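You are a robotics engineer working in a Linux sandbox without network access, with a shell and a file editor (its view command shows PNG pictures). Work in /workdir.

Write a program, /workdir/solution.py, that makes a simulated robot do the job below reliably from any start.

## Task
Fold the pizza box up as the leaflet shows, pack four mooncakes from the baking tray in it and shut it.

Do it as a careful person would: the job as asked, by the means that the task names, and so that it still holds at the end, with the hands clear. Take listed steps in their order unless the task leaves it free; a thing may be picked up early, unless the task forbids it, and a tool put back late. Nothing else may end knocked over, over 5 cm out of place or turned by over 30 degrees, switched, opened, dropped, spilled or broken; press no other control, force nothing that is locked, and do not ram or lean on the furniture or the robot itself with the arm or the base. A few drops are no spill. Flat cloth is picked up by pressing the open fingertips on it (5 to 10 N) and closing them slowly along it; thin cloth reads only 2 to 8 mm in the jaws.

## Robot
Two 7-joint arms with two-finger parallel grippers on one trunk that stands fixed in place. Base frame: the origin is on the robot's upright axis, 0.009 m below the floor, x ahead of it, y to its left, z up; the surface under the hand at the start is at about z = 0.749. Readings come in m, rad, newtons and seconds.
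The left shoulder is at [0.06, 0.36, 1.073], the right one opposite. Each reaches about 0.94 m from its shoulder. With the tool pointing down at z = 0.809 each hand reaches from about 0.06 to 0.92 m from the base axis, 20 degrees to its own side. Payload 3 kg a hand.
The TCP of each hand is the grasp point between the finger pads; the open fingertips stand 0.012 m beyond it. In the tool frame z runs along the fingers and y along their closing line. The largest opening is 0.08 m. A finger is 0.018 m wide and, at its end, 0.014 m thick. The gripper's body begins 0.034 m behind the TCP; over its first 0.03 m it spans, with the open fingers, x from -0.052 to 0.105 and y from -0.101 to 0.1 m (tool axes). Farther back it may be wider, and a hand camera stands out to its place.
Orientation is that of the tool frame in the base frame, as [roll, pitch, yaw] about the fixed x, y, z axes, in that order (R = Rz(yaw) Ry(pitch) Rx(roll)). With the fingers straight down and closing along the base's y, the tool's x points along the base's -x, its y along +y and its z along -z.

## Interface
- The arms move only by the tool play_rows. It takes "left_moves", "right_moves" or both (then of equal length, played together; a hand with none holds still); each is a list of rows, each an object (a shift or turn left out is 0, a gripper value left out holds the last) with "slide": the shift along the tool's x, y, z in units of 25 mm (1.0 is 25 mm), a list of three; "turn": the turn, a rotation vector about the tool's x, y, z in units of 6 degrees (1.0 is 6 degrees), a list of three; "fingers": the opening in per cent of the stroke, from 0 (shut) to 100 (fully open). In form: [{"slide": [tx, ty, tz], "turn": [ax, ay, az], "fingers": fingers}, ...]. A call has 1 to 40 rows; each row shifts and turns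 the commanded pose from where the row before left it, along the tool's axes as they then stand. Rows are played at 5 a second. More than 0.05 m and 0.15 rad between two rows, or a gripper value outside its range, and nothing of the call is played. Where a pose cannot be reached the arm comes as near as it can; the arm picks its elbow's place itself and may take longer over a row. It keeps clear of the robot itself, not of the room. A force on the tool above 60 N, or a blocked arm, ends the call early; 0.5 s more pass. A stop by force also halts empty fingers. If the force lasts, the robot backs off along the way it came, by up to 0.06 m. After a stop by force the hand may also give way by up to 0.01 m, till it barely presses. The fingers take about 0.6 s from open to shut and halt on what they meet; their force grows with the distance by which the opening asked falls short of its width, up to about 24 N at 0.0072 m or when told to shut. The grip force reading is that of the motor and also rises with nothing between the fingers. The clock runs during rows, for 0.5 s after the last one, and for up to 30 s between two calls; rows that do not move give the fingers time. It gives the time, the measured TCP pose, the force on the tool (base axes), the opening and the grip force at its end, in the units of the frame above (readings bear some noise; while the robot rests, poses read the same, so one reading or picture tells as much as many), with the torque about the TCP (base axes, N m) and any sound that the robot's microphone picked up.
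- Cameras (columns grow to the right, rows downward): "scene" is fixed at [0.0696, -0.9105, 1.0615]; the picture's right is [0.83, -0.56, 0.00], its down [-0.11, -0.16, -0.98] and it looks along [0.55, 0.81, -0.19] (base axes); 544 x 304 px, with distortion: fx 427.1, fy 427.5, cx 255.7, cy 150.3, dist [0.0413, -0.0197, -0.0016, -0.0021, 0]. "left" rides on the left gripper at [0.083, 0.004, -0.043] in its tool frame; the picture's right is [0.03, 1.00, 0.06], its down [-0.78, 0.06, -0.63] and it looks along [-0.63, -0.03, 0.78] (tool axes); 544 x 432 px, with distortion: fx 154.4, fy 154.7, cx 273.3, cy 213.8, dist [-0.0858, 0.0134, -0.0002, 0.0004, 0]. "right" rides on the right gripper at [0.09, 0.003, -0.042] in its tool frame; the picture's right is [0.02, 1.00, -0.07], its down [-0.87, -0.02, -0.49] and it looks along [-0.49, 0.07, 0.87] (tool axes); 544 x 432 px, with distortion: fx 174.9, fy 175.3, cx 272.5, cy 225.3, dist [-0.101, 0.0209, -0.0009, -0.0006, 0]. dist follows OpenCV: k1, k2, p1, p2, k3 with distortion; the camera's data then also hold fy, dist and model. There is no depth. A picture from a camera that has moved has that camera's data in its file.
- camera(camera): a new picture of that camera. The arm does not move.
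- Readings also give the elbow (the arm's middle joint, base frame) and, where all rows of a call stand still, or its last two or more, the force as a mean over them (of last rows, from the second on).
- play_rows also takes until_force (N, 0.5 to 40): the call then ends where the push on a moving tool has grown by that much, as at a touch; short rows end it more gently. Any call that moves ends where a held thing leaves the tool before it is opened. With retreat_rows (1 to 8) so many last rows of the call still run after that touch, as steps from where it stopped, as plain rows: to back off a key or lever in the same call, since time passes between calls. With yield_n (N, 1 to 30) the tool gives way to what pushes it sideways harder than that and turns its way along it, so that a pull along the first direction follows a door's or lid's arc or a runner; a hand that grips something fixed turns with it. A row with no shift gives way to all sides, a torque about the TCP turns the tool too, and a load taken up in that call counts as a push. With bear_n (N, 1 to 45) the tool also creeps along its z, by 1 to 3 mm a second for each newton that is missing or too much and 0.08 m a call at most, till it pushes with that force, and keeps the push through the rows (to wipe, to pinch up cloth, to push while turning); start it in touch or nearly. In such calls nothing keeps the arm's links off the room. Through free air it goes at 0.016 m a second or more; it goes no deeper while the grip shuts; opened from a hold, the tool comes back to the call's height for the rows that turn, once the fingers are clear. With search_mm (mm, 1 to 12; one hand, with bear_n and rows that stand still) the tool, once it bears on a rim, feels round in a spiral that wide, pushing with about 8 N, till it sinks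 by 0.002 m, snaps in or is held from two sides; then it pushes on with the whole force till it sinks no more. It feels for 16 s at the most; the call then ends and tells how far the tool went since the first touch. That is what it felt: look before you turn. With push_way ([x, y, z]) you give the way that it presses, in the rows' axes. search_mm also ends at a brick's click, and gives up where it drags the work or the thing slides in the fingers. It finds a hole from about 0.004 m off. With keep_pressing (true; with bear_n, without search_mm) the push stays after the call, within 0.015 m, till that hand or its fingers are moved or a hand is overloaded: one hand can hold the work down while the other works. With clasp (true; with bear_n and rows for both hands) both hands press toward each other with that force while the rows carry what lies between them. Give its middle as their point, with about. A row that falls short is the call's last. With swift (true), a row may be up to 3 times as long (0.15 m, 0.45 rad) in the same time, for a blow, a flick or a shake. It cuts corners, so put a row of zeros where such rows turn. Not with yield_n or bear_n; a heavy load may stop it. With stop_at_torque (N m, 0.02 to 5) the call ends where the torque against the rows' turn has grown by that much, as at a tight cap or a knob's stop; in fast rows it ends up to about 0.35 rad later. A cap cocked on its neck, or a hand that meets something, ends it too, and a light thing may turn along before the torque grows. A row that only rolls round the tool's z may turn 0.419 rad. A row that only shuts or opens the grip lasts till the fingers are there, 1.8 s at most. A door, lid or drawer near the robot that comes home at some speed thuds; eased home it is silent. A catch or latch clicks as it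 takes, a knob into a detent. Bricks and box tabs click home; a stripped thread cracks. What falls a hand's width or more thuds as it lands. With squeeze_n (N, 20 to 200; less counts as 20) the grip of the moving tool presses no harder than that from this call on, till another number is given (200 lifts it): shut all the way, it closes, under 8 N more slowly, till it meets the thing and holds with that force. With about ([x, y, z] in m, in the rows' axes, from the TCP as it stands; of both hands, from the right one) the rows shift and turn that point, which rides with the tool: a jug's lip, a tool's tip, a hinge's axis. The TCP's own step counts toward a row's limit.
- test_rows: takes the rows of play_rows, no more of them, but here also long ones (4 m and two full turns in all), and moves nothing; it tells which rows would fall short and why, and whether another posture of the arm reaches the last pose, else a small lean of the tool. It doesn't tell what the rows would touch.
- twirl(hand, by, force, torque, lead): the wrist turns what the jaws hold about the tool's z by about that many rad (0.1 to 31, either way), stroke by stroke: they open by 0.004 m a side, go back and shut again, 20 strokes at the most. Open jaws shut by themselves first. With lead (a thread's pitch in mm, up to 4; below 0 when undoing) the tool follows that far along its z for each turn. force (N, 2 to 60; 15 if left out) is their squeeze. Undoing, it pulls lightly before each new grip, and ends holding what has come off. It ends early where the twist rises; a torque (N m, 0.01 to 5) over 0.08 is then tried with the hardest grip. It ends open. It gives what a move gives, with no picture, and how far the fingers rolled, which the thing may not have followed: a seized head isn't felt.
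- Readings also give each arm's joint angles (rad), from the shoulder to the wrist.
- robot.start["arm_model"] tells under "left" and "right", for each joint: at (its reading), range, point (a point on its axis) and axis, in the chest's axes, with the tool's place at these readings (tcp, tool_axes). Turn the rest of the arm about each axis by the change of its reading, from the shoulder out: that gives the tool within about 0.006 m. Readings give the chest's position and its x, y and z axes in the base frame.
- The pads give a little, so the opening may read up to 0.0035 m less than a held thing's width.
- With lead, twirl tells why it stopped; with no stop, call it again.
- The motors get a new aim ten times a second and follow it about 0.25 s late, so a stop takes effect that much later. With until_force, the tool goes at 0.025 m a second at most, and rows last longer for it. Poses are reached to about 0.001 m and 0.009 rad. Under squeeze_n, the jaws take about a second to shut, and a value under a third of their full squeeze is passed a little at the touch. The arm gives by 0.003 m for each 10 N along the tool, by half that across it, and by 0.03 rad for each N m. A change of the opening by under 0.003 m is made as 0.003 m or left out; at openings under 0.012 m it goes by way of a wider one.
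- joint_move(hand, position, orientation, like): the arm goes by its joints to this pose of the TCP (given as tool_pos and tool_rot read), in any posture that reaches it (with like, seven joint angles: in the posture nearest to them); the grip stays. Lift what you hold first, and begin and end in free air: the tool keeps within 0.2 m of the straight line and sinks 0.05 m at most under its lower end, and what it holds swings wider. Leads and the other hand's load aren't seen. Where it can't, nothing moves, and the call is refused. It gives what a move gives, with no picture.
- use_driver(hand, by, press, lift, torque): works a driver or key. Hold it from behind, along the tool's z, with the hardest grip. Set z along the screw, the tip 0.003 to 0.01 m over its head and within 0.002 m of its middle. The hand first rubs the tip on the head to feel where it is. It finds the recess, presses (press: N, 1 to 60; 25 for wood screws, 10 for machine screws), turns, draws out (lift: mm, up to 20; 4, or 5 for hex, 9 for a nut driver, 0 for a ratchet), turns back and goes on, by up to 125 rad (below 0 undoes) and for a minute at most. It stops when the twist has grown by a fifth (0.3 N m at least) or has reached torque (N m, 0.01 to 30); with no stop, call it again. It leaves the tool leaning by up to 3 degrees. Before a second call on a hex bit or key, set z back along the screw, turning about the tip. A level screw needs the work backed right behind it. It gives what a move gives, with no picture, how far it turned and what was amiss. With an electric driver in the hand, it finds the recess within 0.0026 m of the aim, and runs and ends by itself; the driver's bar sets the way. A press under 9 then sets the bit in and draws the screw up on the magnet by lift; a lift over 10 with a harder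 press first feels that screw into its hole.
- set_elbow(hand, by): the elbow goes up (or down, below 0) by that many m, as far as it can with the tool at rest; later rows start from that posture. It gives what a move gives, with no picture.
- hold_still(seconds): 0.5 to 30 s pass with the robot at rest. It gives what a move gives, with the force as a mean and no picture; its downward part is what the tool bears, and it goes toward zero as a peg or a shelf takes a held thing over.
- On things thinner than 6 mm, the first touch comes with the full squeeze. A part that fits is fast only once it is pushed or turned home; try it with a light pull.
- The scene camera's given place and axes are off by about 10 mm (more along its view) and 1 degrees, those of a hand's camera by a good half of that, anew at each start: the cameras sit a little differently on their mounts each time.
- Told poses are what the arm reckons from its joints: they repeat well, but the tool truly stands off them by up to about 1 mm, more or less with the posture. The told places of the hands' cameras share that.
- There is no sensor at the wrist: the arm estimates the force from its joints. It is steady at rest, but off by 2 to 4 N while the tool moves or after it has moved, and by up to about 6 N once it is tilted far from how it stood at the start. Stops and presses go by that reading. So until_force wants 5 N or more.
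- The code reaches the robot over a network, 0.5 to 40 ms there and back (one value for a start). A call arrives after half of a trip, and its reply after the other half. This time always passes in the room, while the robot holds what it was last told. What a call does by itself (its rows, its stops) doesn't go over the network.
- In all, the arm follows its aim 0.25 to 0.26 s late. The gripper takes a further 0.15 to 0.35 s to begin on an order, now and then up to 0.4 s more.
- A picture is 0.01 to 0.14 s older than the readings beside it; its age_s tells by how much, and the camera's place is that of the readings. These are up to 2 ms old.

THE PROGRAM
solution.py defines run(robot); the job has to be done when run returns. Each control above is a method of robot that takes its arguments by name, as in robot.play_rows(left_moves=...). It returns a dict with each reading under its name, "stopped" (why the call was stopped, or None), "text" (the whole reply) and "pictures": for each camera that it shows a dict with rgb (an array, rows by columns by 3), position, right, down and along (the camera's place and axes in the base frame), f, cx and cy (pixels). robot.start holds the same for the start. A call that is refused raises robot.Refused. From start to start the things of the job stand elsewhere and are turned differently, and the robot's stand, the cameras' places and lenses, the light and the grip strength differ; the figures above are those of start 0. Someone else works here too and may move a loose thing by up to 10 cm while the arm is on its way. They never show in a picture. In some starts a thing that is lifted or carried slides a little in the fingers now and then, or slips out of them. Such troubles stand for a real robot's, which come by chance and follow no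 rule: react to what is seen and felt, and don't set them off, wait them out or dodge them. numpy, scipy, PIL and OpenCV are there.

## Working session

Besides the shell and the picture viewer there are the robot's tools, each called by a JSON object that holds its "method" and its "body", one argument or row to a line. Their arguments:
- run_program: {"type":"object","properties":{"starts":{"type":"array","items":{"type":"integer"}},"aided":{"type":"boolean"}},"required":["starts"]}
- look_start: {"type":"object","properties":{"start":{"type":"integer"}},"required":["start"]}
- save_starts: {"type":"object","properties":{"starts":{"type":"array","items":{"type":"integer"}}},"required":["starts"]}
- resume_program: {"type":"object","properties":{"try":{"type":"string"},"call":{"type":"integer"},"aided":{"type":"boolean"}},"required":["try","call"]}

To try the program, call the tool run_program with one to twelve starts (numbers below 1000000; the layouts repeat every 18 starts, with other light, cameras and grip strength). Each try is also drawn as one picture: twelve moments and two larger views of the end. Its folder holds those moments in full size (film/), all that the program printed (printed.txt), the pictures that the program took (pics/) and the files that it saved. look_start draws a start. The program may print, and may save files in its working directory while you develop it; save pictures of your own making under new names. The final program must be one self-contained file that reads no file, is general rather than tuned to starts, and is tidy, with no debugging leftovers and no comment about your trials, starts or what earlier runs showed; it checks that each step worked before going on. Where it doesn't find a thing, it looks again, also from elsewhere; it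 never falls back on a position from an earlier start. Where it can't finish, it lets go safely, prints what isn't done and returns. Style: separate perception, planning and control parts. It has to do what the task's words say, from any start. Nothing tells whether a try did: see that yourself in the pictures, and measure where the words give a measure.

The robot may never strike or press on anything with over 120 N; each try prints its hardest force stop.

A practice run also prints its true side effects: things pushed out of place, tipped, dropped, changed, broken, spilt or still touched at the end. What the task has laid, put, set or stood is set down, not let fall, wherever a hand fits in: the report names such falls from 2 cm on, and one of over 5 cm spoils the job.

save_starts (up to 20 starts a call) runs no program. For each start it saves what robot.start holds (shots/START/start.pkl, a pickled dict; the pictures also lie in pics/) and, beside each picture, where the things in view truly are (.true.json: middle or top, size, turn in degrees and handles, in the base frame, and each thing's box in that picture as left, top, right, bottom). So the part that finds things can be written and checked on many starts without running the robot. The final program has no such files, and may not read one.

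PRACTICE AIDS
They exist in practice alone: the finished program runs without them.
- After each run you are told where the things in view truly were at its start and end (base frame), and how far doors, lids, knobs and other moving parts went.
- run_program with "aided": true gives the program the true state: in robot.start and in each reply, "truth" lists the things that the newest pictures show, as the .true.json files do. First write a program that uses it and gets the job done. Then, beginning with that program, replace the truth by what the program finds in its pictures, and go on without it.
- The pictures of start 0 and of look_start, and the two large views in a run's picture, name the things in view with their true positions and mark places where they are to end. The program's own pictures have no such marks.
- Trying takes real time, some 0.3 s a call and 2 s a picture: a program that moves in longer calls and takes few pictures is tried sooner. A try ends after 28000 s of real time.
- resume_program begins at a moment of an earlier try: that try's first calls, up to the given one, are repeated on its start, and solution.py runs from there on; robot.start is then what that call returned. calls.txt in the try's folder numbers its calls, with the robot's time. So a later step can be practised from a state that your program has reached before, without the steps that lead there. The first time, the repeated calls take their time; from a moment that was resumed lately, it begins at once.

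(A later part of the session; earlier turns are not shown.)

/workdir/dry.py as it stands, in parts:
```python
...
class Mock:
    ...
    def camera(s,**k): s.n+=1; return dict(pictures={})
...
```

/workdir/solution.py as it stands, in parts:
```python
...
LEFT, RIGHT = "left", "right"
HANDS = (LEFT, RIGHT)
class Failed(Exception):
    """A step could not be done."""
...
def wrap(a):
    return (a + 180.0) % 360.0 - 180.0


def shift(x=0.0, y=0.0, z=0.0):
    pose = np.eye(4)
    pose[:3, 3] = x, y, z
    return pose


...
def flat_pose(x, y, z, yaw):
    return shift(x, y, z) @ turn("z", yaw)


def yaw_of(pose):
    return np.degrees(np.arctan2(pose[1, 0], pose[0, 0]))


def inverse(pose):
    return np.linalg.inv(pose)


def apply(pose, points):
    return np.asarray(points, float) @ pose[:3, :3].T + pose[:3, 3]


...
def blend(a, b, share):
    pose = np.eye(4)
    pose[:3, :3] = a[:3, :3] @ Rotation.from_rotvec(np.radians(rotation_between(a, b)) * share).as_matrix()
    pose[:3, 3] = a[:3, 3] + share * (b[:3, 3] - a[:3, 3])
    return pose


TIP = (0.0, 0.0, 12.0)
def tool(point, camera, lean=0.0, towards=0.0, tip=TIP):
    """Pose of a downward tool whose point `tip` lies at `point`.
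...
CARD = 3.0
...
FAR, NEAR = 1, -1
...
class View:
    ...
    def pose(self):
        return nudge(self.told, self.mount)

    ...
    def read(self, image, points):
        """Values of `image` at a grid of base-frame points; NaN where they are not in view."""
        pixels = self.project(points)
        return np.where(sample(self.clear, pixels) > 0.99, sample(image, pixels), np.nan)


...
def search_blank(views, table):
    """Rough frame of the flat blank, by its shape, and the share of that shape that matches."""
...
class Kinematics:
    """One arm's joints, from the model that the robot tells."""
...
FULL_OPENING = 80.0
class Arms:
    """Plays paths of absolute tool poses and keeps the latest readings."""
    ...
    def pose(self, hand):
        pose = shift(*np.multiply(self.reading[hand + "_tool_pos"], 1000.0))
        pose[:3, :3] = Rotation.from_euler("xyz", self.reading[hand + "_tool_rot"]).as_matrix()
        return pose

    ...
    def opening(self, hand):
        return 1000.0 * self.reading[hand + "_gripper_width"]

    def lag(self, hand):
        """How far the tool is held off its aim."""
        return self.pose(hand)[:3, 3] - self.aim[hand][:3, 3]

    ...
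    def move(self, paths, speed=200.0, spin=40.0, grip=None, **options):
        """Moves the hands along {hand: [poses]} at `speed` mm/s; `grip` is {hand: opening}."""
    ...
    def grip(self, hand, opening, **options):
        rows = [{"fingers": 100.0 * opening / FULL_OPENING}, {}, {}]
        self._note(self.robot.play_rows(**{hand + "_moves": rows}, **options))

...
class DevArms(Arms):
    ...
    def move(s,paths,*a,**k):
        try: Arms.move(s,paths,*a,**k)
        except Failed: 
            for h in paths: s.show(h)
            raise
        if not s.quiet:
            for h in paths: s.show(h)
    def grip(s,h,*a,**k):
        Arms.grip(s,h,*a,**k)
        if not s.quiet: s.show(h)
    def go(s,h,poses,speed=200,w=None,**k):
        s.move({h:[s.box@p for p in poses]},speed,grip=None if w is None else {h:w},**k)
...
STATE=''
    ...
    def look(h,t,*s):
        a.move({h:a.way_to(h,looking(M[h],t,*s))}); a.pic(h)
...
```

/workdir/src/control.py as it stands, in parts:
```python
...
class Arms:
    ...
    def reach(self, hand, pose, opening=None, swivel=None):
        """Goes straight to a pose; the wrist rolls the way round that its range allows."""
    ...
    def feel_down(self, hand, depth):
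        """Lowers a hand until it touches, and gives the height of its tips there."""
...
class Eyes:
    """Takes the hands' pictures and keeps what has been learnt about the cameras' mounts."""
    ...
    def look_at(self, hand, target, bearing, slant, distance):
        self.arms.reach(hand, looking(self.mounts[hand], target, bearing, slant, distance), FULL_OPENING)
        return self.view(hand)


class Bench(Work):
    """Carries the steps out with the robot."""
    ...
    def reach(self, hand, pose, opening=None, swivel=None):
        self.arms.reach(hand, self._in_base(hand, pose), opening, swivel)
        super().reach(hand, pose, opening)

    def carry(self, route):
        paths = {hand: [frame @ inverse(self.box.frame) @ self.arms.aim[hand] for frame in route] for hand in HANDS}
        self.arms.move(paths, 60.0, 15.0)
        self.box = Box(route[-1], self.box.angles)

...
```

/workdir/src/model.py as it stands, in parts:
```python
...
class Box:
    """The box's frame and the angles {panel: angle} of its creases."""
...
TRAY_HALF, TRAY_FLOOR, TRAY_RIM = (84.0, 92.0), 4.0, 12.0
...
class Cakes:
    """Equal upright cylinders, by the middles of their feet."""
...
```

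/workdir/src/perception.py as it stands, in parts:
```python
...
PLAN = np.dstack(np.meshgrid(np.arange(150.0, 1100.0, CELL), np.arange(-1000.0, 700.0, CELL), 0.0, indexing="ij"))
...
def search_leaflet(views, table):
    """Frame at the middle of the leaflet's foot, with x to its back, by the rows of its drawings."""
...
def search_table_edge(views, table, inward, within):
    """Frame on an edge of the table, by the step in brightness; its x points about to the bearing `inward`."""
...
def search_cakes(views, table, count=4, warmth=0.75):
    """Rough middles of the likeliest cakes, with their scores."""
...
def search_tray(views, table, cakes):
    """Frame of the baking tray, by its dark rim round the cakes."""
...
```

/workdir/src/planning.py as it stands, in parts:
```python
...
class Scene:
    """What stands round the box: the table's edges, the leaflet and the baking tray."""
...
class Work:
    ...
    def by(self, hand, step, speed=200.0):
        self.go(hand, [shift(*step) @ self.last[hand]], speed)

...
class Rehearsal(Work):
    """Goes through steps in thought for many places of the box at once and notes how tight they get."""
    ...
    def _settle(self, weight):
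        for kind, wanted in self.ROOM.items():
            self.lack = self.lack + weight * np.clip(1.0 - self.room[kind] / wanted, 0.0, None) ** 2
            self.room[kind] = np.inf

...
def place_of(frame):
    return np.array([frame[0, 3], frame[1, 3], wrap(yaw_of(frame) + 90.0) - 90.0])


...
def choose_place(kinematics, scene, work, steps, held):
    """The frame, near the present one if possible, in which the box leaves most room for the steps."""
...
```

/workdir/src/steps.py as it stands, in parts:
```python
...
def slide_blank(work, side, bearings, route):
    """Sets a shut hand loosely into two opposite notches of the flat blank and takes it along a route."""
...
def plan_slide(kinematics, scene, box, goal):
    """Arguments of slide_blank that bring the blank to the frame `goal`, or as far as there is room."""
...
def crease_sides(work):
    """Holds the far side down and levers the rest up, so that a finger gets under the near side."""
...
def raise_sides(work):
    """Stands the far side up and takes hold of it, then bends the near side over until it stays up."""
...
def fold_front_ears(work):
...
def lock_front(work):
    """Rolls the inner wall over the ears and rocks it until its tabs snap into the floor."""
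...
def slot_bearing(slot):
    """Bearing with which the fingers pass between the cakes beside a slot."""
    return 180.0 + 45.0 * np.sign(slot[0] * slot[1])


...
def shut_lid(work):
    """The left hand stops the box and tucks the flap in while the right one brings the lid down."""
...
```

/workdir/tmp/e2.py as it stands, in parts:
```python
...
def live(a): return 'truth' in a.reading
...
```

```bash
cd /workdir; cat > src/job.py <<'E'
# ---------------------------------------------------------------------------
# The job
# ---------------------------------------------------------------------------

ROUGH_TABLE = 740.0
PARKED = {LEFT: tool((490, 330, 1030), 180), RIGHT: tool((490, -560, 1030), 180)}


class Job:
    def __init__(self, robot):
        self.kinematics = {hand: Kinematics(robot.start, hand) for hand in HANDS}
        self.arms = Arms(robot, self.kinematics)
        self.eyes = Eyes(self.arms, robot.start["pictures"])
        self.table = self.scene = self.work = self.cake = None

    def stages(self):
        walls = [(raise_front,), (lock_front,)]
        sides = [(crease_sides,), (raise_sides,), (fold_front_ears,)]
        closing = [(raise_lid,), (visit_slots,), (shut_lid,)]
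        return [
            ("find the things", self.survey),
            ("lay the blank ready", lambda: self.lay_out(sides + walls)),
            ("crease the sides", lambda: crease_sides(self.work)),
            ("raise the sides", lambda: raise_sides(self.work)),
            ("fold the front ears in", lambda: fold_front_ears(self.work)),
            ("raise the front wall", lambda: self.perform(walls, 1)),
            ("lock the inner wall", lambda: lock_front(self.work)),
            ("fold the back ears in", lambda: self.perform([(fold_back_ear, FAR), (fold_back_ear, NEAR)])),
            ("crease the back wall and the far wing", lambda: self.perform([(crease_back,)])),
            ("crease the near wing", lambda: self.perform([(crease_near_wing,)])),
            ("crease the flap", lambda: self.perform([(crease_flap,), (lay_lid_down,)])),
            ("square the wings", lambda: self.perform([(square_wing, FAR), (square_wing, NEAR)])),
            ("raise the back wall", lambda: self.perform(closing, 1)),
            ("pack the cakes", self.pack),
            ("shut the lid", lambda: shut_lid(self.work)),
            ("check", self.check),
        ]

    def find_blank(self):
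        """Rough frame of the blank, from where the hands are or else from other places."""
        views = [self.eyes.view(hand) for hand in HANDS]
        for y in (-250.0, -450.0, -50.0):
            frame, score = search_blank(views, ROUGH_TABLE)
            if score > 0.45:
                return frame
            self.arms.reach(LEFT, PARKED[LEFT])
            views.append(self.eyes.look_at(RIGHT, (540.0, y, ROUGH_TABLE), 180, 18, 360))
        raise Failed("the blank was not found")

    def survey(self):
        """Finds the table, the blank, the leaflet and the tray, and how the cameras sit on the hands."""
        arms, eyes, frame = self.arms, self.eyes, self.find_blank()
        arms.reach(LEFT, PARKED[LEFT])
        x, y, _ = apply(frame, (-40, 0, 0))
        arms.reach(RIGHT, tool((np.clip(530.0, x - 50, x + 50), y, ROUGH_TABLE + 45), 190), 0.0)
        self.table = arms.feel_down(RIGHT, 65.0) - CARD
        arms.move({RIGHT: [shift(z=100) @ arms.aim[RIGHT]]})
        y = frame[1, 3]
        views = [eyes.look_at(RIGHT, (535.0, y - 70, self.table), *sight)
                 for sight in ((350, 5, 270), (270, 15, 330), (130, 15, 290), (180, 18, 350))]
        views.append(eyes.look_at(RIGHT, (800.0, -100.0, self.table + 100), 180, 55, 350))
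        arms.reach(RIGHT, PARKED[RIGHT])
        views += [eyes.view(RIGHT), eyes.look_at(LEFT, (560.0, y + 370, self.table), 180, 20, 330),
                  eyes.look_at(LEFT, (760.0, 0.0, self.table + 100), 165, 55, 380)]
        views += [eyes.look_at(LEFT, (510.0, max(y - 20, -200.0), self.table), *sight)
                  for sight in ((20, 10, 260), (90, 25, 330), (170, 20, 330))]
        box, _, share = fit_outline(views, Box(search_blank(views, self.table)[0]), {"x": 20.0, "y": 20.0, "yaw": 5.0},
                                    list(eyes.corrections.values()))
        if share < 0.8:
            raise Failed("the blank does not look the same from all sides")
        leaflet, score = search_leaflet(views, self.table)
        if score < 0.45:
            raise Failed("the leaflet was not found")
        edges = [search_table_edge(views, self.table, 0.0, PLAN[..., 0] < box.frame[0, 3]),
                 search_table_edge(views, self.table, 90.0, PLAN[..., 1] < box.frame[1, 3] - 350.0)]
        if edges[0][1] < 0.3:
            raise Failed("the table's edge was not found")
        cakes = [middle for middle, _ in search_cakes(views, self.table)]
        above = eyes.look_at(LEFT, (*np.median(cakes, axis=0), self.table), 180, 10, 280)
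        tray, score = search_tray([above], self.table, cakes)
        if score < 0.3:
            raise Failed("the baking tray was not found")
        self.scene = Scene([edge for edge, score in edges if score > 0.3], leaflet, tray)
        self.work = Bench(arms, eyes, box)

    def lay_out(self, steps):
        """Slides the flat blank to where there is room for the first steps."""
        work = self.work
        goal = choose_place(self.kinematics, self.scene, work, steps, held=False)
        for _ in range(4):
            if np.allclose(work.box.frame, goal):
                return
            slide_blank(work, *plan_slide(self.kinematics, self.scene, work.box, goal))

    def perform(self, steps, count=None):
        """Takes the held box to where the steps have room, and does the first `count` of them."""
        work = self.work
        goal = choose_place(self.kinematics, self.scene, work, steps, held=True)
        if not np.allclose(work.box.frame, goal, atol=0.01):
            work.carry([shift(z=4) @ blend(work.box.frame, goal, share) for share in (0.0,) + QUARTERS] + [goal])
        for step, *arguments in steps[:count]:
            step(work, *arguments)

    def pack(self):
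        work, arms, eyes = self.work, self.arms, self.eyes
        work.grip(LEFT, 30.0)
        work.by(LEFT, (0, 0, 110))
        work.reach(LEFT, tool((-60, -20, 170), 190), FULL_OPENING)
        work.look([LEFT], {"back": 6.0})
        for number, slot in enumerate(SLOTS):
            middle = self.scene.tray[:3, 3]
            views = [eyes.look_at(LEFT, middle, 180, 10, 230)]
            feet = [(*foot, self.table + TRAY_FLOOR) for foot, score in search_cakes(views, self.table, 4) if score > 0.45
                    and np.linalg.norm(foot - middle[:2]) < 130]
            if self.cake is None:
                views += [eyes.look_at(LEFT, middle, *sight) for sight in ((200, 30, 170), (110, 20, 160))]
                cakes, _, share = fit_outline(views, Cakes(feet), {"radius": 2.0, "height": 2.0, **{(axis, k): 5.0 for axis in "xy" for k in range(len(feet))}})
                self.cake = cakes
                print("cakes", cakes.radius * 2, cakes.height, share)
            cakes = Cakes(feet, self.cake.radius, self.cake.height)
            width = 2 * cakes.radius + 1.0
            chosen, bearing = choose_cake(self.kinematics, self.scene, cakes)
            for _ in range(4):
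                arms.reach(LEFT, tool((*cakes.feet[chosen, :2], self.table + 50), bearing), FULL_OPENING)
                before = cakes.feet[chosen]
                view = eyes.view(LEFT)
                feet = [(*foot, self.table + TRAY_FLOOR) for foot, score in search_cakes([view], self.table, 4) if score > 0.35]
                cakes, _, share = fit_outline([view], Cakes(feet, cakes.radius, cakes.height), {(axis, k): 5.0 for axis in "xy" for k in range(len(feet))})
                chosen = np.linalg.norm(cakes.feet - before, axis=1).argmin()
                print("cake", cakes.feet[chosen], before, share)
                if np.linalg.norm(cakes.feet[chosen] - before) < 4.0:
                    break
                chosen, bearing = choose_cake(self.kinematics, self.scene, cakes)
            at = tool((*cakes.feet[chosen, :2], self.table + 13.5), bearing)
            arms.move({LEFT: [shift(z=22) @ at] * 4}, opening=width + 10)
            arms.move({LEFT: [at]}, 60.0)
            arms.grip(LEFT, arms.opening(LEFT) - round(arms.opening(LEFT) - width + 4.4) + 0.35)
            eyes.view(LEFT)
            arms.move({LEFT: [shift(z=57) @ at]}, 100.0)
            eyes.view(LEFT)
            work.reach(LEFT, tool((*slot, 70), slot_bearing(slot)))
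            eyes.view(LEFT)
            work.go(LEFT, [tool((*slot, 12.5), slot_bearing(slot))], 60)
            work.grip(LEFT, width + 6)
            work.by(LEFT, (0, 0, 90), 100)

    def check(self):
        work = self.work
        work.by(RIGHT, (150, 0, 60))
        work.by(LEFT, (-20, 0, 50))
        work.reach(LEFT, tool((-60, -120, 150), 240, 15, 240), FULL_OPENING)
        work.look([LEFT], {"back": 3.0, "lid": 6.0})


def choose_cake(kinematics, scene, cakes):
    """Number of the cake that is easiest to take, and the bearing of the hand for it."""
    options = [(number, bearing) for number in range(len(cakes.feet)) for bearing in range(40, 221, 10)]
    frames = np.array([flat_pose(*cakes.feet[number], bearing) for number, bearing in options])
    trial = Rehearsal(kinematics, Scene(scene.edges, scene.leaflet, shift(z=-100) @ scene.tray), frames, None)
    trial.reach(LEFT, tool((0, 0, 9), 0))
    trial._settle(1.0)
    others = np.abs(apply(inverse(frames), cakes.feet)[..., :2])
    gaps = np.linalg.norm((np.abs(others - (0.0, cakes.radius + 12.5)) - (9.0, 8.0)).clip(0), axis=2) - cakes.radius
    gaps[others.max(axis=2) < 1.0] = np.inf
    cost = trial.lack + np.clip(1.0 - gaps.min(axis=1) / 12.0, 0.0, None) ** 2 + 0.0005 * np.abs(yaw_of(frames) % 360 - 160)
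    return options[cost.argmin()]
E
cat > src/dev.py <<'E'
import pickle, base64, time
np.set_printoptions(precision=1,suppress=True,linewidth=200)
NAMES={'left side':'LS','right side':'RS','left front ear':'LFE','right front ear':'RFE','front wall':'FW','wall top':'WT','inner wall':'IW','left back ear':'LBE','right back ear':'RBE','back wall':'BW','lid':'LID','left lid wing':'LW','right lid wing':'RW','lid flap':'FL'}
MINE=dict(zip(['far side','near side','far front ear','near front ear','front','top','inner','far back ear','near back ear','back','lid','far wing','near wing','flap'],NAMES))
LOG=[]
def log(*a): LOG.append(' '.join(map(str,a))); open('log.txt','a').write(LOG[-1]+'\n')
class Spy:
    def __init__(s,robot,n0=0):
        s._r=robot; s.cakes=[]; s.n=n0; s.T={}; s.live=set(); s.k=0; s.start=robot.start; s.Refused=robot.Refused; s.last=robot.start; s._u(robot.start); s.job=None
    def _u(s,r):
        if 'truth' in r:
            s.live=set(); s.cakes=[t for t in r['truth'] if t['name']=='mooncake']
            for t in r['truth']:
                k=t['name'].replace('pizza box ',''); s.T[k]=t; s.live.add(k)
    def __getattr__(s,name):
        f=getattr(s._r,name)
        def g(**kw):
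            s.n+=1; r=f(**kw); s._u(r)
            if name=='camera':
                w=s.job and s.job.work
                pickle.dump({**r,'state':{k:v for k,v in s.last.items() if k not in('pictures','truth')},'n':s.n,'box':w and (w.box.frame,w.box.angles),'mounts':s.job.eyes.corrections},open('P%03d.pkl'%s.n,'wb'))
            elif 'left_tool_pos' in r: s.last=r
            return r
        return g
def ang(s):
    T=s.T; w=s.job.work
    if 'pizza box' not in T or not w: return ''
    b=T['pizza box']; d=apply(inverse(w.box.frame),np.array(b['centre'])*1000)
    hide='LS RS LFE RFE FW WT IW'.split() if w.box.angles['top']>80 else []
    return '#%.0f,%.0f,%.0f y%.0f t%s '%(*d,wrap(b['yaw']+90-yaw_of(w.box.frame)),b['tilt'])+' '.join(f"{v}{'' if k in s.live else '~'}{T[k]['now']:.0f}" for k,v in NAMES.items() if k in T and abs(T[k]['now'])>1.5 and v not in hide)
def show(a,h):
    s=a.robot; B=s.job.work.box.frame if s.job.work else np.eye(4); R=B[:3,:3].T; f=lambda v,n=0:','.join(f'{x:.{n}f}' for x in v)
    ex=[l[:150] for l in a.reading['text'].split('\n') if l and not l.startswith(('time','left_','right_','chest','left joints','right joints'))]
    log(s.n,h[0],f(apply(inverse(B)@a.pose(h),TIP)),'e',f(R@a.lag(h),1),'F',f(R@a.reading[h+'_ft_force']),'w%.0f'%a.opening(h),ang(s),*ex)
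def wrapm(cls,name,after):
    o=getattr(cls,name)
    def g(s,*a,**k):
        try: return o(s,*a,**k)
        finally: after(s,*a,**k)
    setattr(cls,name,g)
wrapm(Arms,'move',lambda s,p,*a,**k:[show(s,h) for h in p])
wrapm(Arms,'grip',lambda s,h,*a:show(s,h))
wrapm(Arms,'wait',lambda s,t:log(s.robot.n,'wait',ang(s.robot)))
_fit=fit_outline
def fit_outline(*a,**k):
    global FIT
    FIT=_fit(*a,**k); return FIT
def looked(w,hands,spread=(),*a,**k):
    s=w.arms.robot; log(s.n,'LOOK %.2f'%FIT[2],ang(s).split(' t')[0],*['%s=%.0f(%s)±%.0f'%(NAMES[MINE[k]],FIT[0].angles[k],'%.0f'%s.T[MINE[k]]['now'] if MINE[k] in s.live else '?',FIT[1][k]) for k in spread if k in MINE])
wrapm(Bench,'look',looked)
def run(robot):
    st=pickle.loads(base64.b64decode(STATE)) if STATE else None
    spy=Spy(robot,st['n'] if st else 0)
    if st:
        job=Job.__new__(Job); spy.job=job; job.work=None; spy.T={**st['T'],**spy.T}; spy.start=spy.last=st['reading']
        job.kinematics={h:Kinematics(st['start'],h) for h in HANDS}; job.arms=Arms(spy,job.kinematics); job.arms.aim=st['aim']
        job.eyes=Eyes.__new__(Eyes); job.eyes.arms=job.arms; job.eyes.__dict__.update(st['eyes']); job.table=st['table']; job.scene=Scene(*st['scene']); job.cake=st['cake'] and Cakes(*st['cake'])
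        job.work=Bench(job.arms,job.eyes,Box(*st['box'])); job.work.__dict__.update(st['work']); start=st['start']
    else:
        job=Job(spy); spy.job=job; start={k:v for k,v in robot.start.items() if k in('arm_model','chest position','chest axes')}
    t0=time.time()
    for i,(name,stage) in enumerate(job.stages()):
        if st and i<st['i']: continue
        if i>UPTO: break
        w=job.work
        if w:
            pickle.dump(dict(i=i,n=spy.n,T=spy.T,start=start,reading={k:v for k,v in job.arms.reading.items() if k not in('pictures','truth')},aim=job.arms.aim,eyes={k:v for k,v in job.eyes.__dict__.items() if k!='arms'},table=job.table,scene=(job.scene.edges,job.scene.leaflet,job.scene.tray),cake=job.cake and (job.cake.feet,job.cake.radius,job.cake.height),box=(w.box.frame,w.box.angles),work={k:v for k,v in w.__dict__.items() if k not in('arms','eyes','box')}),open('mark_%d.pkl'%i,'wb'))
        log('==',i,name,spy.n,place_of(w.box.frame) if w else '')
        try: stage()
        except (Failed,robot.Refused) as e:
            log('FAILED',e); print('FAILED',i,name,e); print('\n'.join(LOG[-4:-1]))
            for c in ('left','right','scene'): spy.camera(camera=c)
            return
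    print('done',LOG[-1])
E
cat > mk.py <<'E'
#!/usr/bin/env python3
"""mk.py [final | upto [rundir stage]] -> solution.py"""
import sys,glob,base64,pickle,os
src='\n\n'.join(open(f'src/{p}.py').read() for p in ['geometry','model','perception','planning','steps','control','job'])
if sys.argv[1:2]!=['final']:
    st=''
    if len(sys.argv)>2:
        b=open(f'runs/{sys.argv[2]}/mark_{sys.argv[3]}.pkl','rb').read(); st=base64.b64encode(b).decode(); print('resume',sys.argv[2],pickle.loads(b)['n'])
    src+='\n\n'+open('src/dev.py').read()+f'\nSTATE={st!r}\nUPTO={sys.argv[1] if len(sys.argv)>1 else 99}\n'+(open('tmp/extra.py').read() if os.path.exists('tmp/extra.py') else '')
open('solution.py','w').write(src); compile(src,'s','exec')
E
./mk.py; python3 -m pyflakes solution.py 2>&1 | head
```

```text
python3.13: No module named pyflakes
```

{"method": "run_program", "body": {
  "starts": [9],
  "aided": true
}}

```text
start 9: the program ran to its end; ended at 214 s after 115 calls; force stops 0; side effects: cake box inner is still touched; cake box left side is still touched; picture: runs/056_start9/film.png
truly, at the start (base frame, m): pizza box middle [0.528, -0.246, 0.737], turned -156.0 degrees; mooncake middle [0.431, 0.164, 0.75], turned 68.0 degrees; pizza box inside top [0.529, -0.248, 0.739], turned -156.0 degrees; mooncake middle [0.48, 0.209, 0.75], turned 2.0 degrees; mooncake middle [0.558, 0.143, 0.75], turned 84.0 degrees; mooncake middle [0.482, 0.13, 0.75], turned -38.0 degrees; baking tray middle [0.493, 0.169, 0.742], turned -137.0 degrees; pizza box left side middle [0.625, -0.204, 0.737], turned to 0.0 degrees (shut 90.0, open 0.0); pizza box front wall middle [0.484, -0.144, 0.737], turned to -0.0 degrees (shut 90.0, open 0.0); pizza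 box left front ear middle [0.58, -0.101, 0.737], turned to -0.0 degrees (shut 90.0, open 0.0); pizza box wall top middle [0.473, -0.119, 0.737], turned to -0.0 degrees (shut 90.0, open 0.0); pizza box inner wall middle [0.462, -0.095, 0.737], turned to 0.0 degrees (shut 90.0, open 0.0); pizza box back wall middle [0.572, -0.348, 0.737], turned to -0.0 degrees (shut 90.0, open 0.0); pizza box left back ear middle [0.669, -0.305, 0.737], turned to 0.0 degrees (shut 90.0, open 0.0); box leaflet middle [0.82, -0.121, 0.868], turned -82.0 degrees; pizza box right side middle [0.431, -0.288, 0.737], turned to 0.0 degrees (shut 90.0, open 0.0)
truly, at the end (base frame, m): pizza box middle [0.496, -0.309, 0.737], turned 156.0 degrees; pizza box inside top [0.495, -0.311, 0.739], turned 156.0 degrees; pizza box inner wall middle [0.532, -0.229, 0.815], turned to 7.1 degrees (shut 90.0, open 0.0); pizza box wall top middle [0.533, -0.225, 0.789], turned to 7.7 degrees (shut 90.0, open 0.0); pizza box left side middle [0.579, -0.346, 0.76], turned to 66.9 degrees (shut 90.0, open 0.0); pizza box left front ear middle [0.589, -0.258, 0.771], turned to 86.9 degrees (shut 90.0, open 0.0); pizza box left back ear middle [0.534, -0.447, 0.759], turned to 0.6 degrees (shut 90.0, open 0.0); pizza box front wall middle [0.532, -0.228, 0.761], turned to 84.0 degrees (shut 90.0, open 0.0); pizza box back wall middle [0.451, -0.41, 0.737], turned to 0.0 degrees (shut 90.0, open 0.0); pizza box right front ear middle [0.473, -0.206, 0.77], turned to 87.2 degrees (shut 90.0, open 0.0); pizza box left lid wing middle [0.493, -0.548, 0.738], turned to 1.4 degrees (shut 90.0, open 0.0); pizza box right side middle [0.414, -0.272, 0.76], turned to 69.5 degrees (shut 90.0, open 0.0); pizza box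 lid middle [0.407, -0.506, 0.737], turned to -0.0 degrees (shut 90.0, open 0.0); pizza box right back ear middle [0.368, -0.373, 0.76], turned to -0.7 degrees (shut 90.0, open 0.0); pizza box right lid wing middle [0.319, -0.47, 0.737], turned to 0.4 degrees (shut 90.0, open 0.0); box leaflet middle [0.82, -0.121, 0.868], turned -82.0 degrees
truly, parts that move: pizza box left side turns from 90 (shut) to 0 (open) degrees: 0 at the start, 0 to 96.2 on the way, 66.9 at the end; pizza box front wall turns from 90 (shut) to 0 (open) degrees: -0 at the start, -0 to 84 on the way, 84 at the end; pizza box left front ear turns from 90 (shut) to 0 (open) degrees: -0 at the start, -0 to 103.9 on the way, 86.9 at the end; pizza box wall top turns from 90 (shut) to 0 (open) degrees: -0 at the start, -0 to 19 on the way, 7.7 at the end; pizza box inner wall turns from 90 (shut) to 0 (open) degrees: 0 at the start, 0 to 21.8 on the way, 7.1 at the end; pizza box back wall turns from 90 (shut) to 0 (open) degrees: -0 at the start, -0 to 13.6 on the way, 0 at the end; pizza box left back ear turns from 90 (shut) to 0 (open) degrees: 0 at the start, 0 to 0.6 on the way, 0.6 at the end; pizza box right side turns from 90 (shut) to 0 (open) degrees: 0 at the start, 0 to 139 on the way, 69.5 at the end
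FAILED 5 raise the front wall a move ended early (out of reach)
111 l -136,41,51 e -1.9,0.9,0.7 F -3,-0,3 w3 #2,-0,2 y1 t0 LS67 RS~80 LFE59 RFE61 FW36 WT13 IW13
111 r 51,88,16 e 1.4,1.0,2.7 F 7,-0,5 w3 #2,-0,2 y1 t0 LS67 RS~80 LFE59 RFE61 FW36 WT13 IW13
112 l -87,40,74 e 0.0,0.0,0.0 F -2,1,5 w3 #2,-1,1 y1 t0 LS67 RS70 LFE87 RFE87 FW84 WT8 IW7 left hand out of reach, approached as far as the arm can: row 9 (row 9: the arm is stretched; short by 0.003 m and 0.035 rad)
```

```bash
cd /workdir && wc -l src/*.py && cat src/geometry.py src/model.py
```

```text
  164 src/control.py
   74 src/dev.py
   91 src/geometry.py
  166 src/job.py
  141 src/model.py
  249 src/perception.py
  312 src/planning.py
  401 src/steps.py
 1598 total
import itertools

import cv2
import numpy as np
from scipy import ndimage, optimize
from scipy.spatial.transform import Rotation

# ---------------------------------------------------------------------------
# Geometry.  Lengths are in mm, angles in degrees, poses are 4 x 4 matrices.
# ---------------------------------------------------------------------------

LEFT, RIGHT = "left", "right"
HANDS = (LEFT, RIGHT)


class Failed(Exception):
    """A step could not be done."""


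class Stopped(Failed):
    """The robot ended a move early."""


def cos(a):
    return np.cos(np.radians(a))


def sin(a):
    return np.sin(np.radians(a))


def wrap(a):
    return (a + 180.0) % 360.0 - 180.0


def shift(x=0.0, y=0.0, z=0.0):
    pose = np.eye(4)
    pose[:3, 3] = x, y, z
    return pose


def turn(axis, angle):
    pose = np.eye(4)
    i, j = {"x": (1, 2), "y": (2, 0), "z": (0, 1)}[axis]
    pose[i, i] = pose[j, j] = cos(angle)
    pose[j, i] = sin(angle)
    pose[i, j] = -pose[j, i]
    return pose


def flat_pose(x, y, z, yaw):
    return shift(x, y, z) @ turn("z", yaw)


def yaw_of(pose):
    return np.degrees(np.arctan2(pose[..., 1, 0], pose[..., 0, 0]))


def inverse(pose):
    return np.linalg.inv(pose)


def apply(pose, points):
    """Points carried by a pose, or by each of a row of poses."""
    origin = pose[:3, 3] if pose.ndim == 2 else pose[:, None, :3, 3]
    return np.asarray(points, float) @ np.swapaxes(pose[..., :3, :3], -1, -2) + origin


def rotation_between(a, b):
    """Rotation vector (degrees, in the axes of a) that leads from a to b."""
    return np.degrees(Rotation.from_matrix(a[:3, :3].T @ b[:3, :3]).as_rotvec())


def blend(a, b, share):
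    pose = np.eye(4)
    pose[:3, :3] = a[:3, :3] @ Rotation.from_rotvec(np.radians(rotation_between(a, b)) * share).as_matrix()
    pose[:3, 3] = a[:3, 3] + share * (b[:3, 3] - a[:3, 3])
    return pose


TIP = (0.0, 0.0, 12.0)


def tool(point, camera, lean=0.0, towards=0.0, tip=TIP):
    """Pose of a downward tool whose point `tip` lies at `point`.

    `camera` is the bearing on which the hand's camera stands out; the wrist
    leans by `lean` on the bearing `towards`.
    """
    return (shift(*point) @ turn("z", towards) @ turn("y", lean) @ turn("z", camera - towards)
            @ turn("x", 180) @ shift(*(-np.asarray(tip, float))))
# ---------------------------------------------------------------------------
# The box.  Its frame lies on the table under the middle of its floor, with
# x toward the lid and y away from the robot.
# ---------------------------------------------------------------------------

CARD = 3.0
SKIN = CARD / 2
HALF_LENGTH, HALF_WIDTH, WALL = 86.6, 81.6, 48.0
EAR_ROOT, WALL_TOP = 83.2, 6.9
LID_ROOT = HALF_LENGTH + WALL
LID_LENGTH, LID_HALF_WIDTH = 163.9, 77.0
LID_END = LID_ROOT + LID_LENGTH
FAR, NEAR = 1, -1
SIDE_NAME = {FAR: "far", NEAR: "near"}


def strip(x0, half0, x1, half1):
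    return [(x0, half0), (x1, half1), (x1, -half1), (x0, -half0)]


def cut_panels():
    """name: (parent, a point of the crease, bearing across the crease, outline on the flat blank)."""
    inner = -LID_ROOT - WALL_TOP
    panels = {
        "floor": (None, (0, 0), 0, strip(-HALF_LENGTH, HALF_WIDTH, HALF_LENGTH, HALF_WIDTH)),
        "front": ("floor", (-HALF_LENGTH, 0), 180, strip(-HALF_LENGTH, 82, -LID_ROOT, 82)),
        "top": ("front", (-LID_ROOT, 0), 180, strip(-LID_ROOT, 79, inner, 79)),
        "inner": ("top", (inner, 0), 180, strip(inner, 78, -188, 76)),
        "back": ("floor", (HALF_LENGTH, 0), 0, strip(HALF_LENGTH, 82, LID_ROOT, 82)),
        "lid": ("back", (LID_ROOT, 0), 0, strip(LID_ROOT, LID_HALF_WIDTH, LID_END, LID_HALF_WIDTH)),
        "flap": ("lid", (LID_END, 0), 0, strip(LID_END, 72, 339, 61)),
    }
    for side, name in SIDE_NAME.items():
        for part, parent, point, bearing, outline in (
                ("side", "floor", (0, HALF_WIDTH), 90,
                 [(-EAR_ROOT, HALF_WIDTH), (-EAR_ROOT, 129.6), (EAR_ROOT, 129.6), (EAR_ROOT, HALF_WIDTH)]),
                ("front ear", name + " side", (-EAR_ROOT, 0), 180,
                 [(-EAR_ROOT, 84.5), (-143.5, 84.5), (-143.5, 118), (-125, 128), (-EAR_ROOT, 128)]),
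                ("back ear", name + " side", (EAR_ROOT, 0), 0,
                 [(EAR_ROOT, 84.5), (138.8, 84.5), (138.8, 118), (120, 128), (EAR_ROOT, 128)]),
                ("tab", "inner", (-188, 0), 180, [(-188, 29), (-190.5, 29), (-190.5, 61), (-188, 61)]),
                ("wing", "lid", (0, LID_HALF_WIDTH), 90,
                 [(140, LID_HALF_WIDTH), (151.5, 97), (184, 117.4), (277.7, 117.4), (292.7, LID_HALF_WIDTH)])):
            panels[name + " " + part] = (parent, (point[0], side * point[1]), side * bearing,
                                         [(x, side * y) for x, y in outline])
    return panels


PANELS = cut_panels()
CREASES = {name: (flat_pose(*point, SKIN, bearing), inverse(flat_pose(*point, SKIN, bearing)))
           for name, (_, point, bearing, _) in PANELS.items()}
# Two opposite notches in the blank's outline, each as a point on and the outward normal of its two edges.
NOTCHES = ((((-143.5, -90.0), (-1.0, 0.0)), ((-150.0, -78.0), (0.0, -1.0))),
           (((139.2, 100.0), (1.0, 0.0)), ((151.5, 97.0), (-0.532, 0.847))))


def outline_of(name, z):
    return np.array([(x, y, z) for x, y in PANELS[name][3]], float)


def mark_edges():
    """Points along all panels' edges: the panel's number, the point, the edge's direction."""
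    marks = []
    for number, name in enumerate(PANELS):
        corners = outline_of(name, 0.0)
        for a, b in zip(corners, np.roll(corners, -1, axis=0)):
            length = np.linalg.norm(b - a)
            marks += [(number, a + (b - a) * along / length, (b - a) / length)
                      for along in np.linspace(3.0, length - 3.0, int(length / 5.0))]
    return [np.array(column) for column in zip(*marks)]


class Box:
    """The box's frame and the angles {panel: angle} of its creases."""

    warmth = 0.25
    marks = mark_edges()
    through = np.array([0.0, 0.0, CARD])

    def __init__(self, frame, angles=()):
        self.frame = frame
        self.angles = {**dict.fromkeys(PANELS, 0.0), **dict(angles)}

    def changed(self, change):
        """The box after a change of some angles and of x, y, z, yaw, pitch or roll in its own axes."""
        x, y, z, yaw, pitch, roll = (change.get(key, 0.0) for key in ("x", "y", "z", "yaw", "pitch", "roll"))
        return Box(self.frame @ flat_pose(x, y, z, yaw) @ turn("y", pitch) @ turn("x", roll),
                   {name: angle + change.get(name, 0.0) for name, angle in self.angles.items()})

    def poses(self):
        """Where each panel of the flat blank is carried to, in the base frame."""
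        poses = {}
        for name, (parent, _, _, _) in PANELS.items():
            there, back = CREASES[name]
            poses[name] = poses.get(parent, self.frame) @ there @ turn("y", -self.angles[name]) @ back
        return poses

    def carry(self, panels, points):
        """Base-frame places of points of the flat blank that lie on the numbered panels."""
        poses = np.array(list(self.poses().values()))[panels]
        return np.einsum("nij,nj->ni", poses[:, :3, :3], points) + poses[:, :3, 3]

    def slabs(self):
        return [apply(pose, np.r_[outline_of(name, 0.0), outline_of(name, CARD)]) for name, pose in self.poses().items()]


# ---------------------------------------------------------------------------
# The other things on the table
# ---------------------------------------------------------------------------

LEAFLET_HALF, LEAFLET_LEAN, LEAFLET_HEIGHT = 210.0, 30.0, 265.0
# For each row of drawings: how far up the sheet it runs, its warmth, and the drawings' middles and half widths.
LEAFLET_ROWS = ((57.0, 0.2, ((150, 43), (24, 54), (-126, 36))),
                (135.0, 0.1, ((165, 32), (48, 38), (-52, 29), (-153, 27))),
                (226.0, 0.1, ((150, 39), (46, 35), (-50, 36), (-157, 40))))
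TRAY_HALF, TRAY_FLOOR, TRAY_RIM = (84.0, 92.0), 4.0, 12.0
CAKE_RADIUS, CAKE_TOP = 24.0, 26.0


class Cakes:
    """Equal upright cylinders, by the middles of their feet."""

    warmth = 0.6
    RIM = np.array([(cos(angle), sin(angle), 0.0) for angle in np.arange(0.0, 360.0, 7.2)])
    through = np.array([0.0, 0.0, 1.0])

    def __init__(self, feet, radius=CAKE_RADIUS, height=CAKE_TOP - TRAY_FLOOR):
        self.feet, self.radius, self.height = np.array(feet, float), radius, height
        rims = np.tile(self.RIM, (len(feet), 1))
        self.marks = np.repeat(np.arange(len(feet)), len(self.RIM)), rims, 0.02 * np.cross(self.through, rims)

    def changed(self, change):
        """The cakes after a change of radius, height and (axis, number of a cake)."""
        moves = [[change.get((axis, number), 0.0) for axis in "xyz"] for number in range(len(self.feet))]
        return Cakes(self.feet + moves, self.radius + change.get("radius", 0.0), self.height + change.get("height", 0.0))

    def carry(self, numbers, points):
        return self.feet[numbers] + points * (self.radius, self.radius, self.height)

    def slabs(self):
        return [self.carry(number, np.r_[self.RIM, self.RIM + self.through]) for number in range(len(self.feet))]
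```

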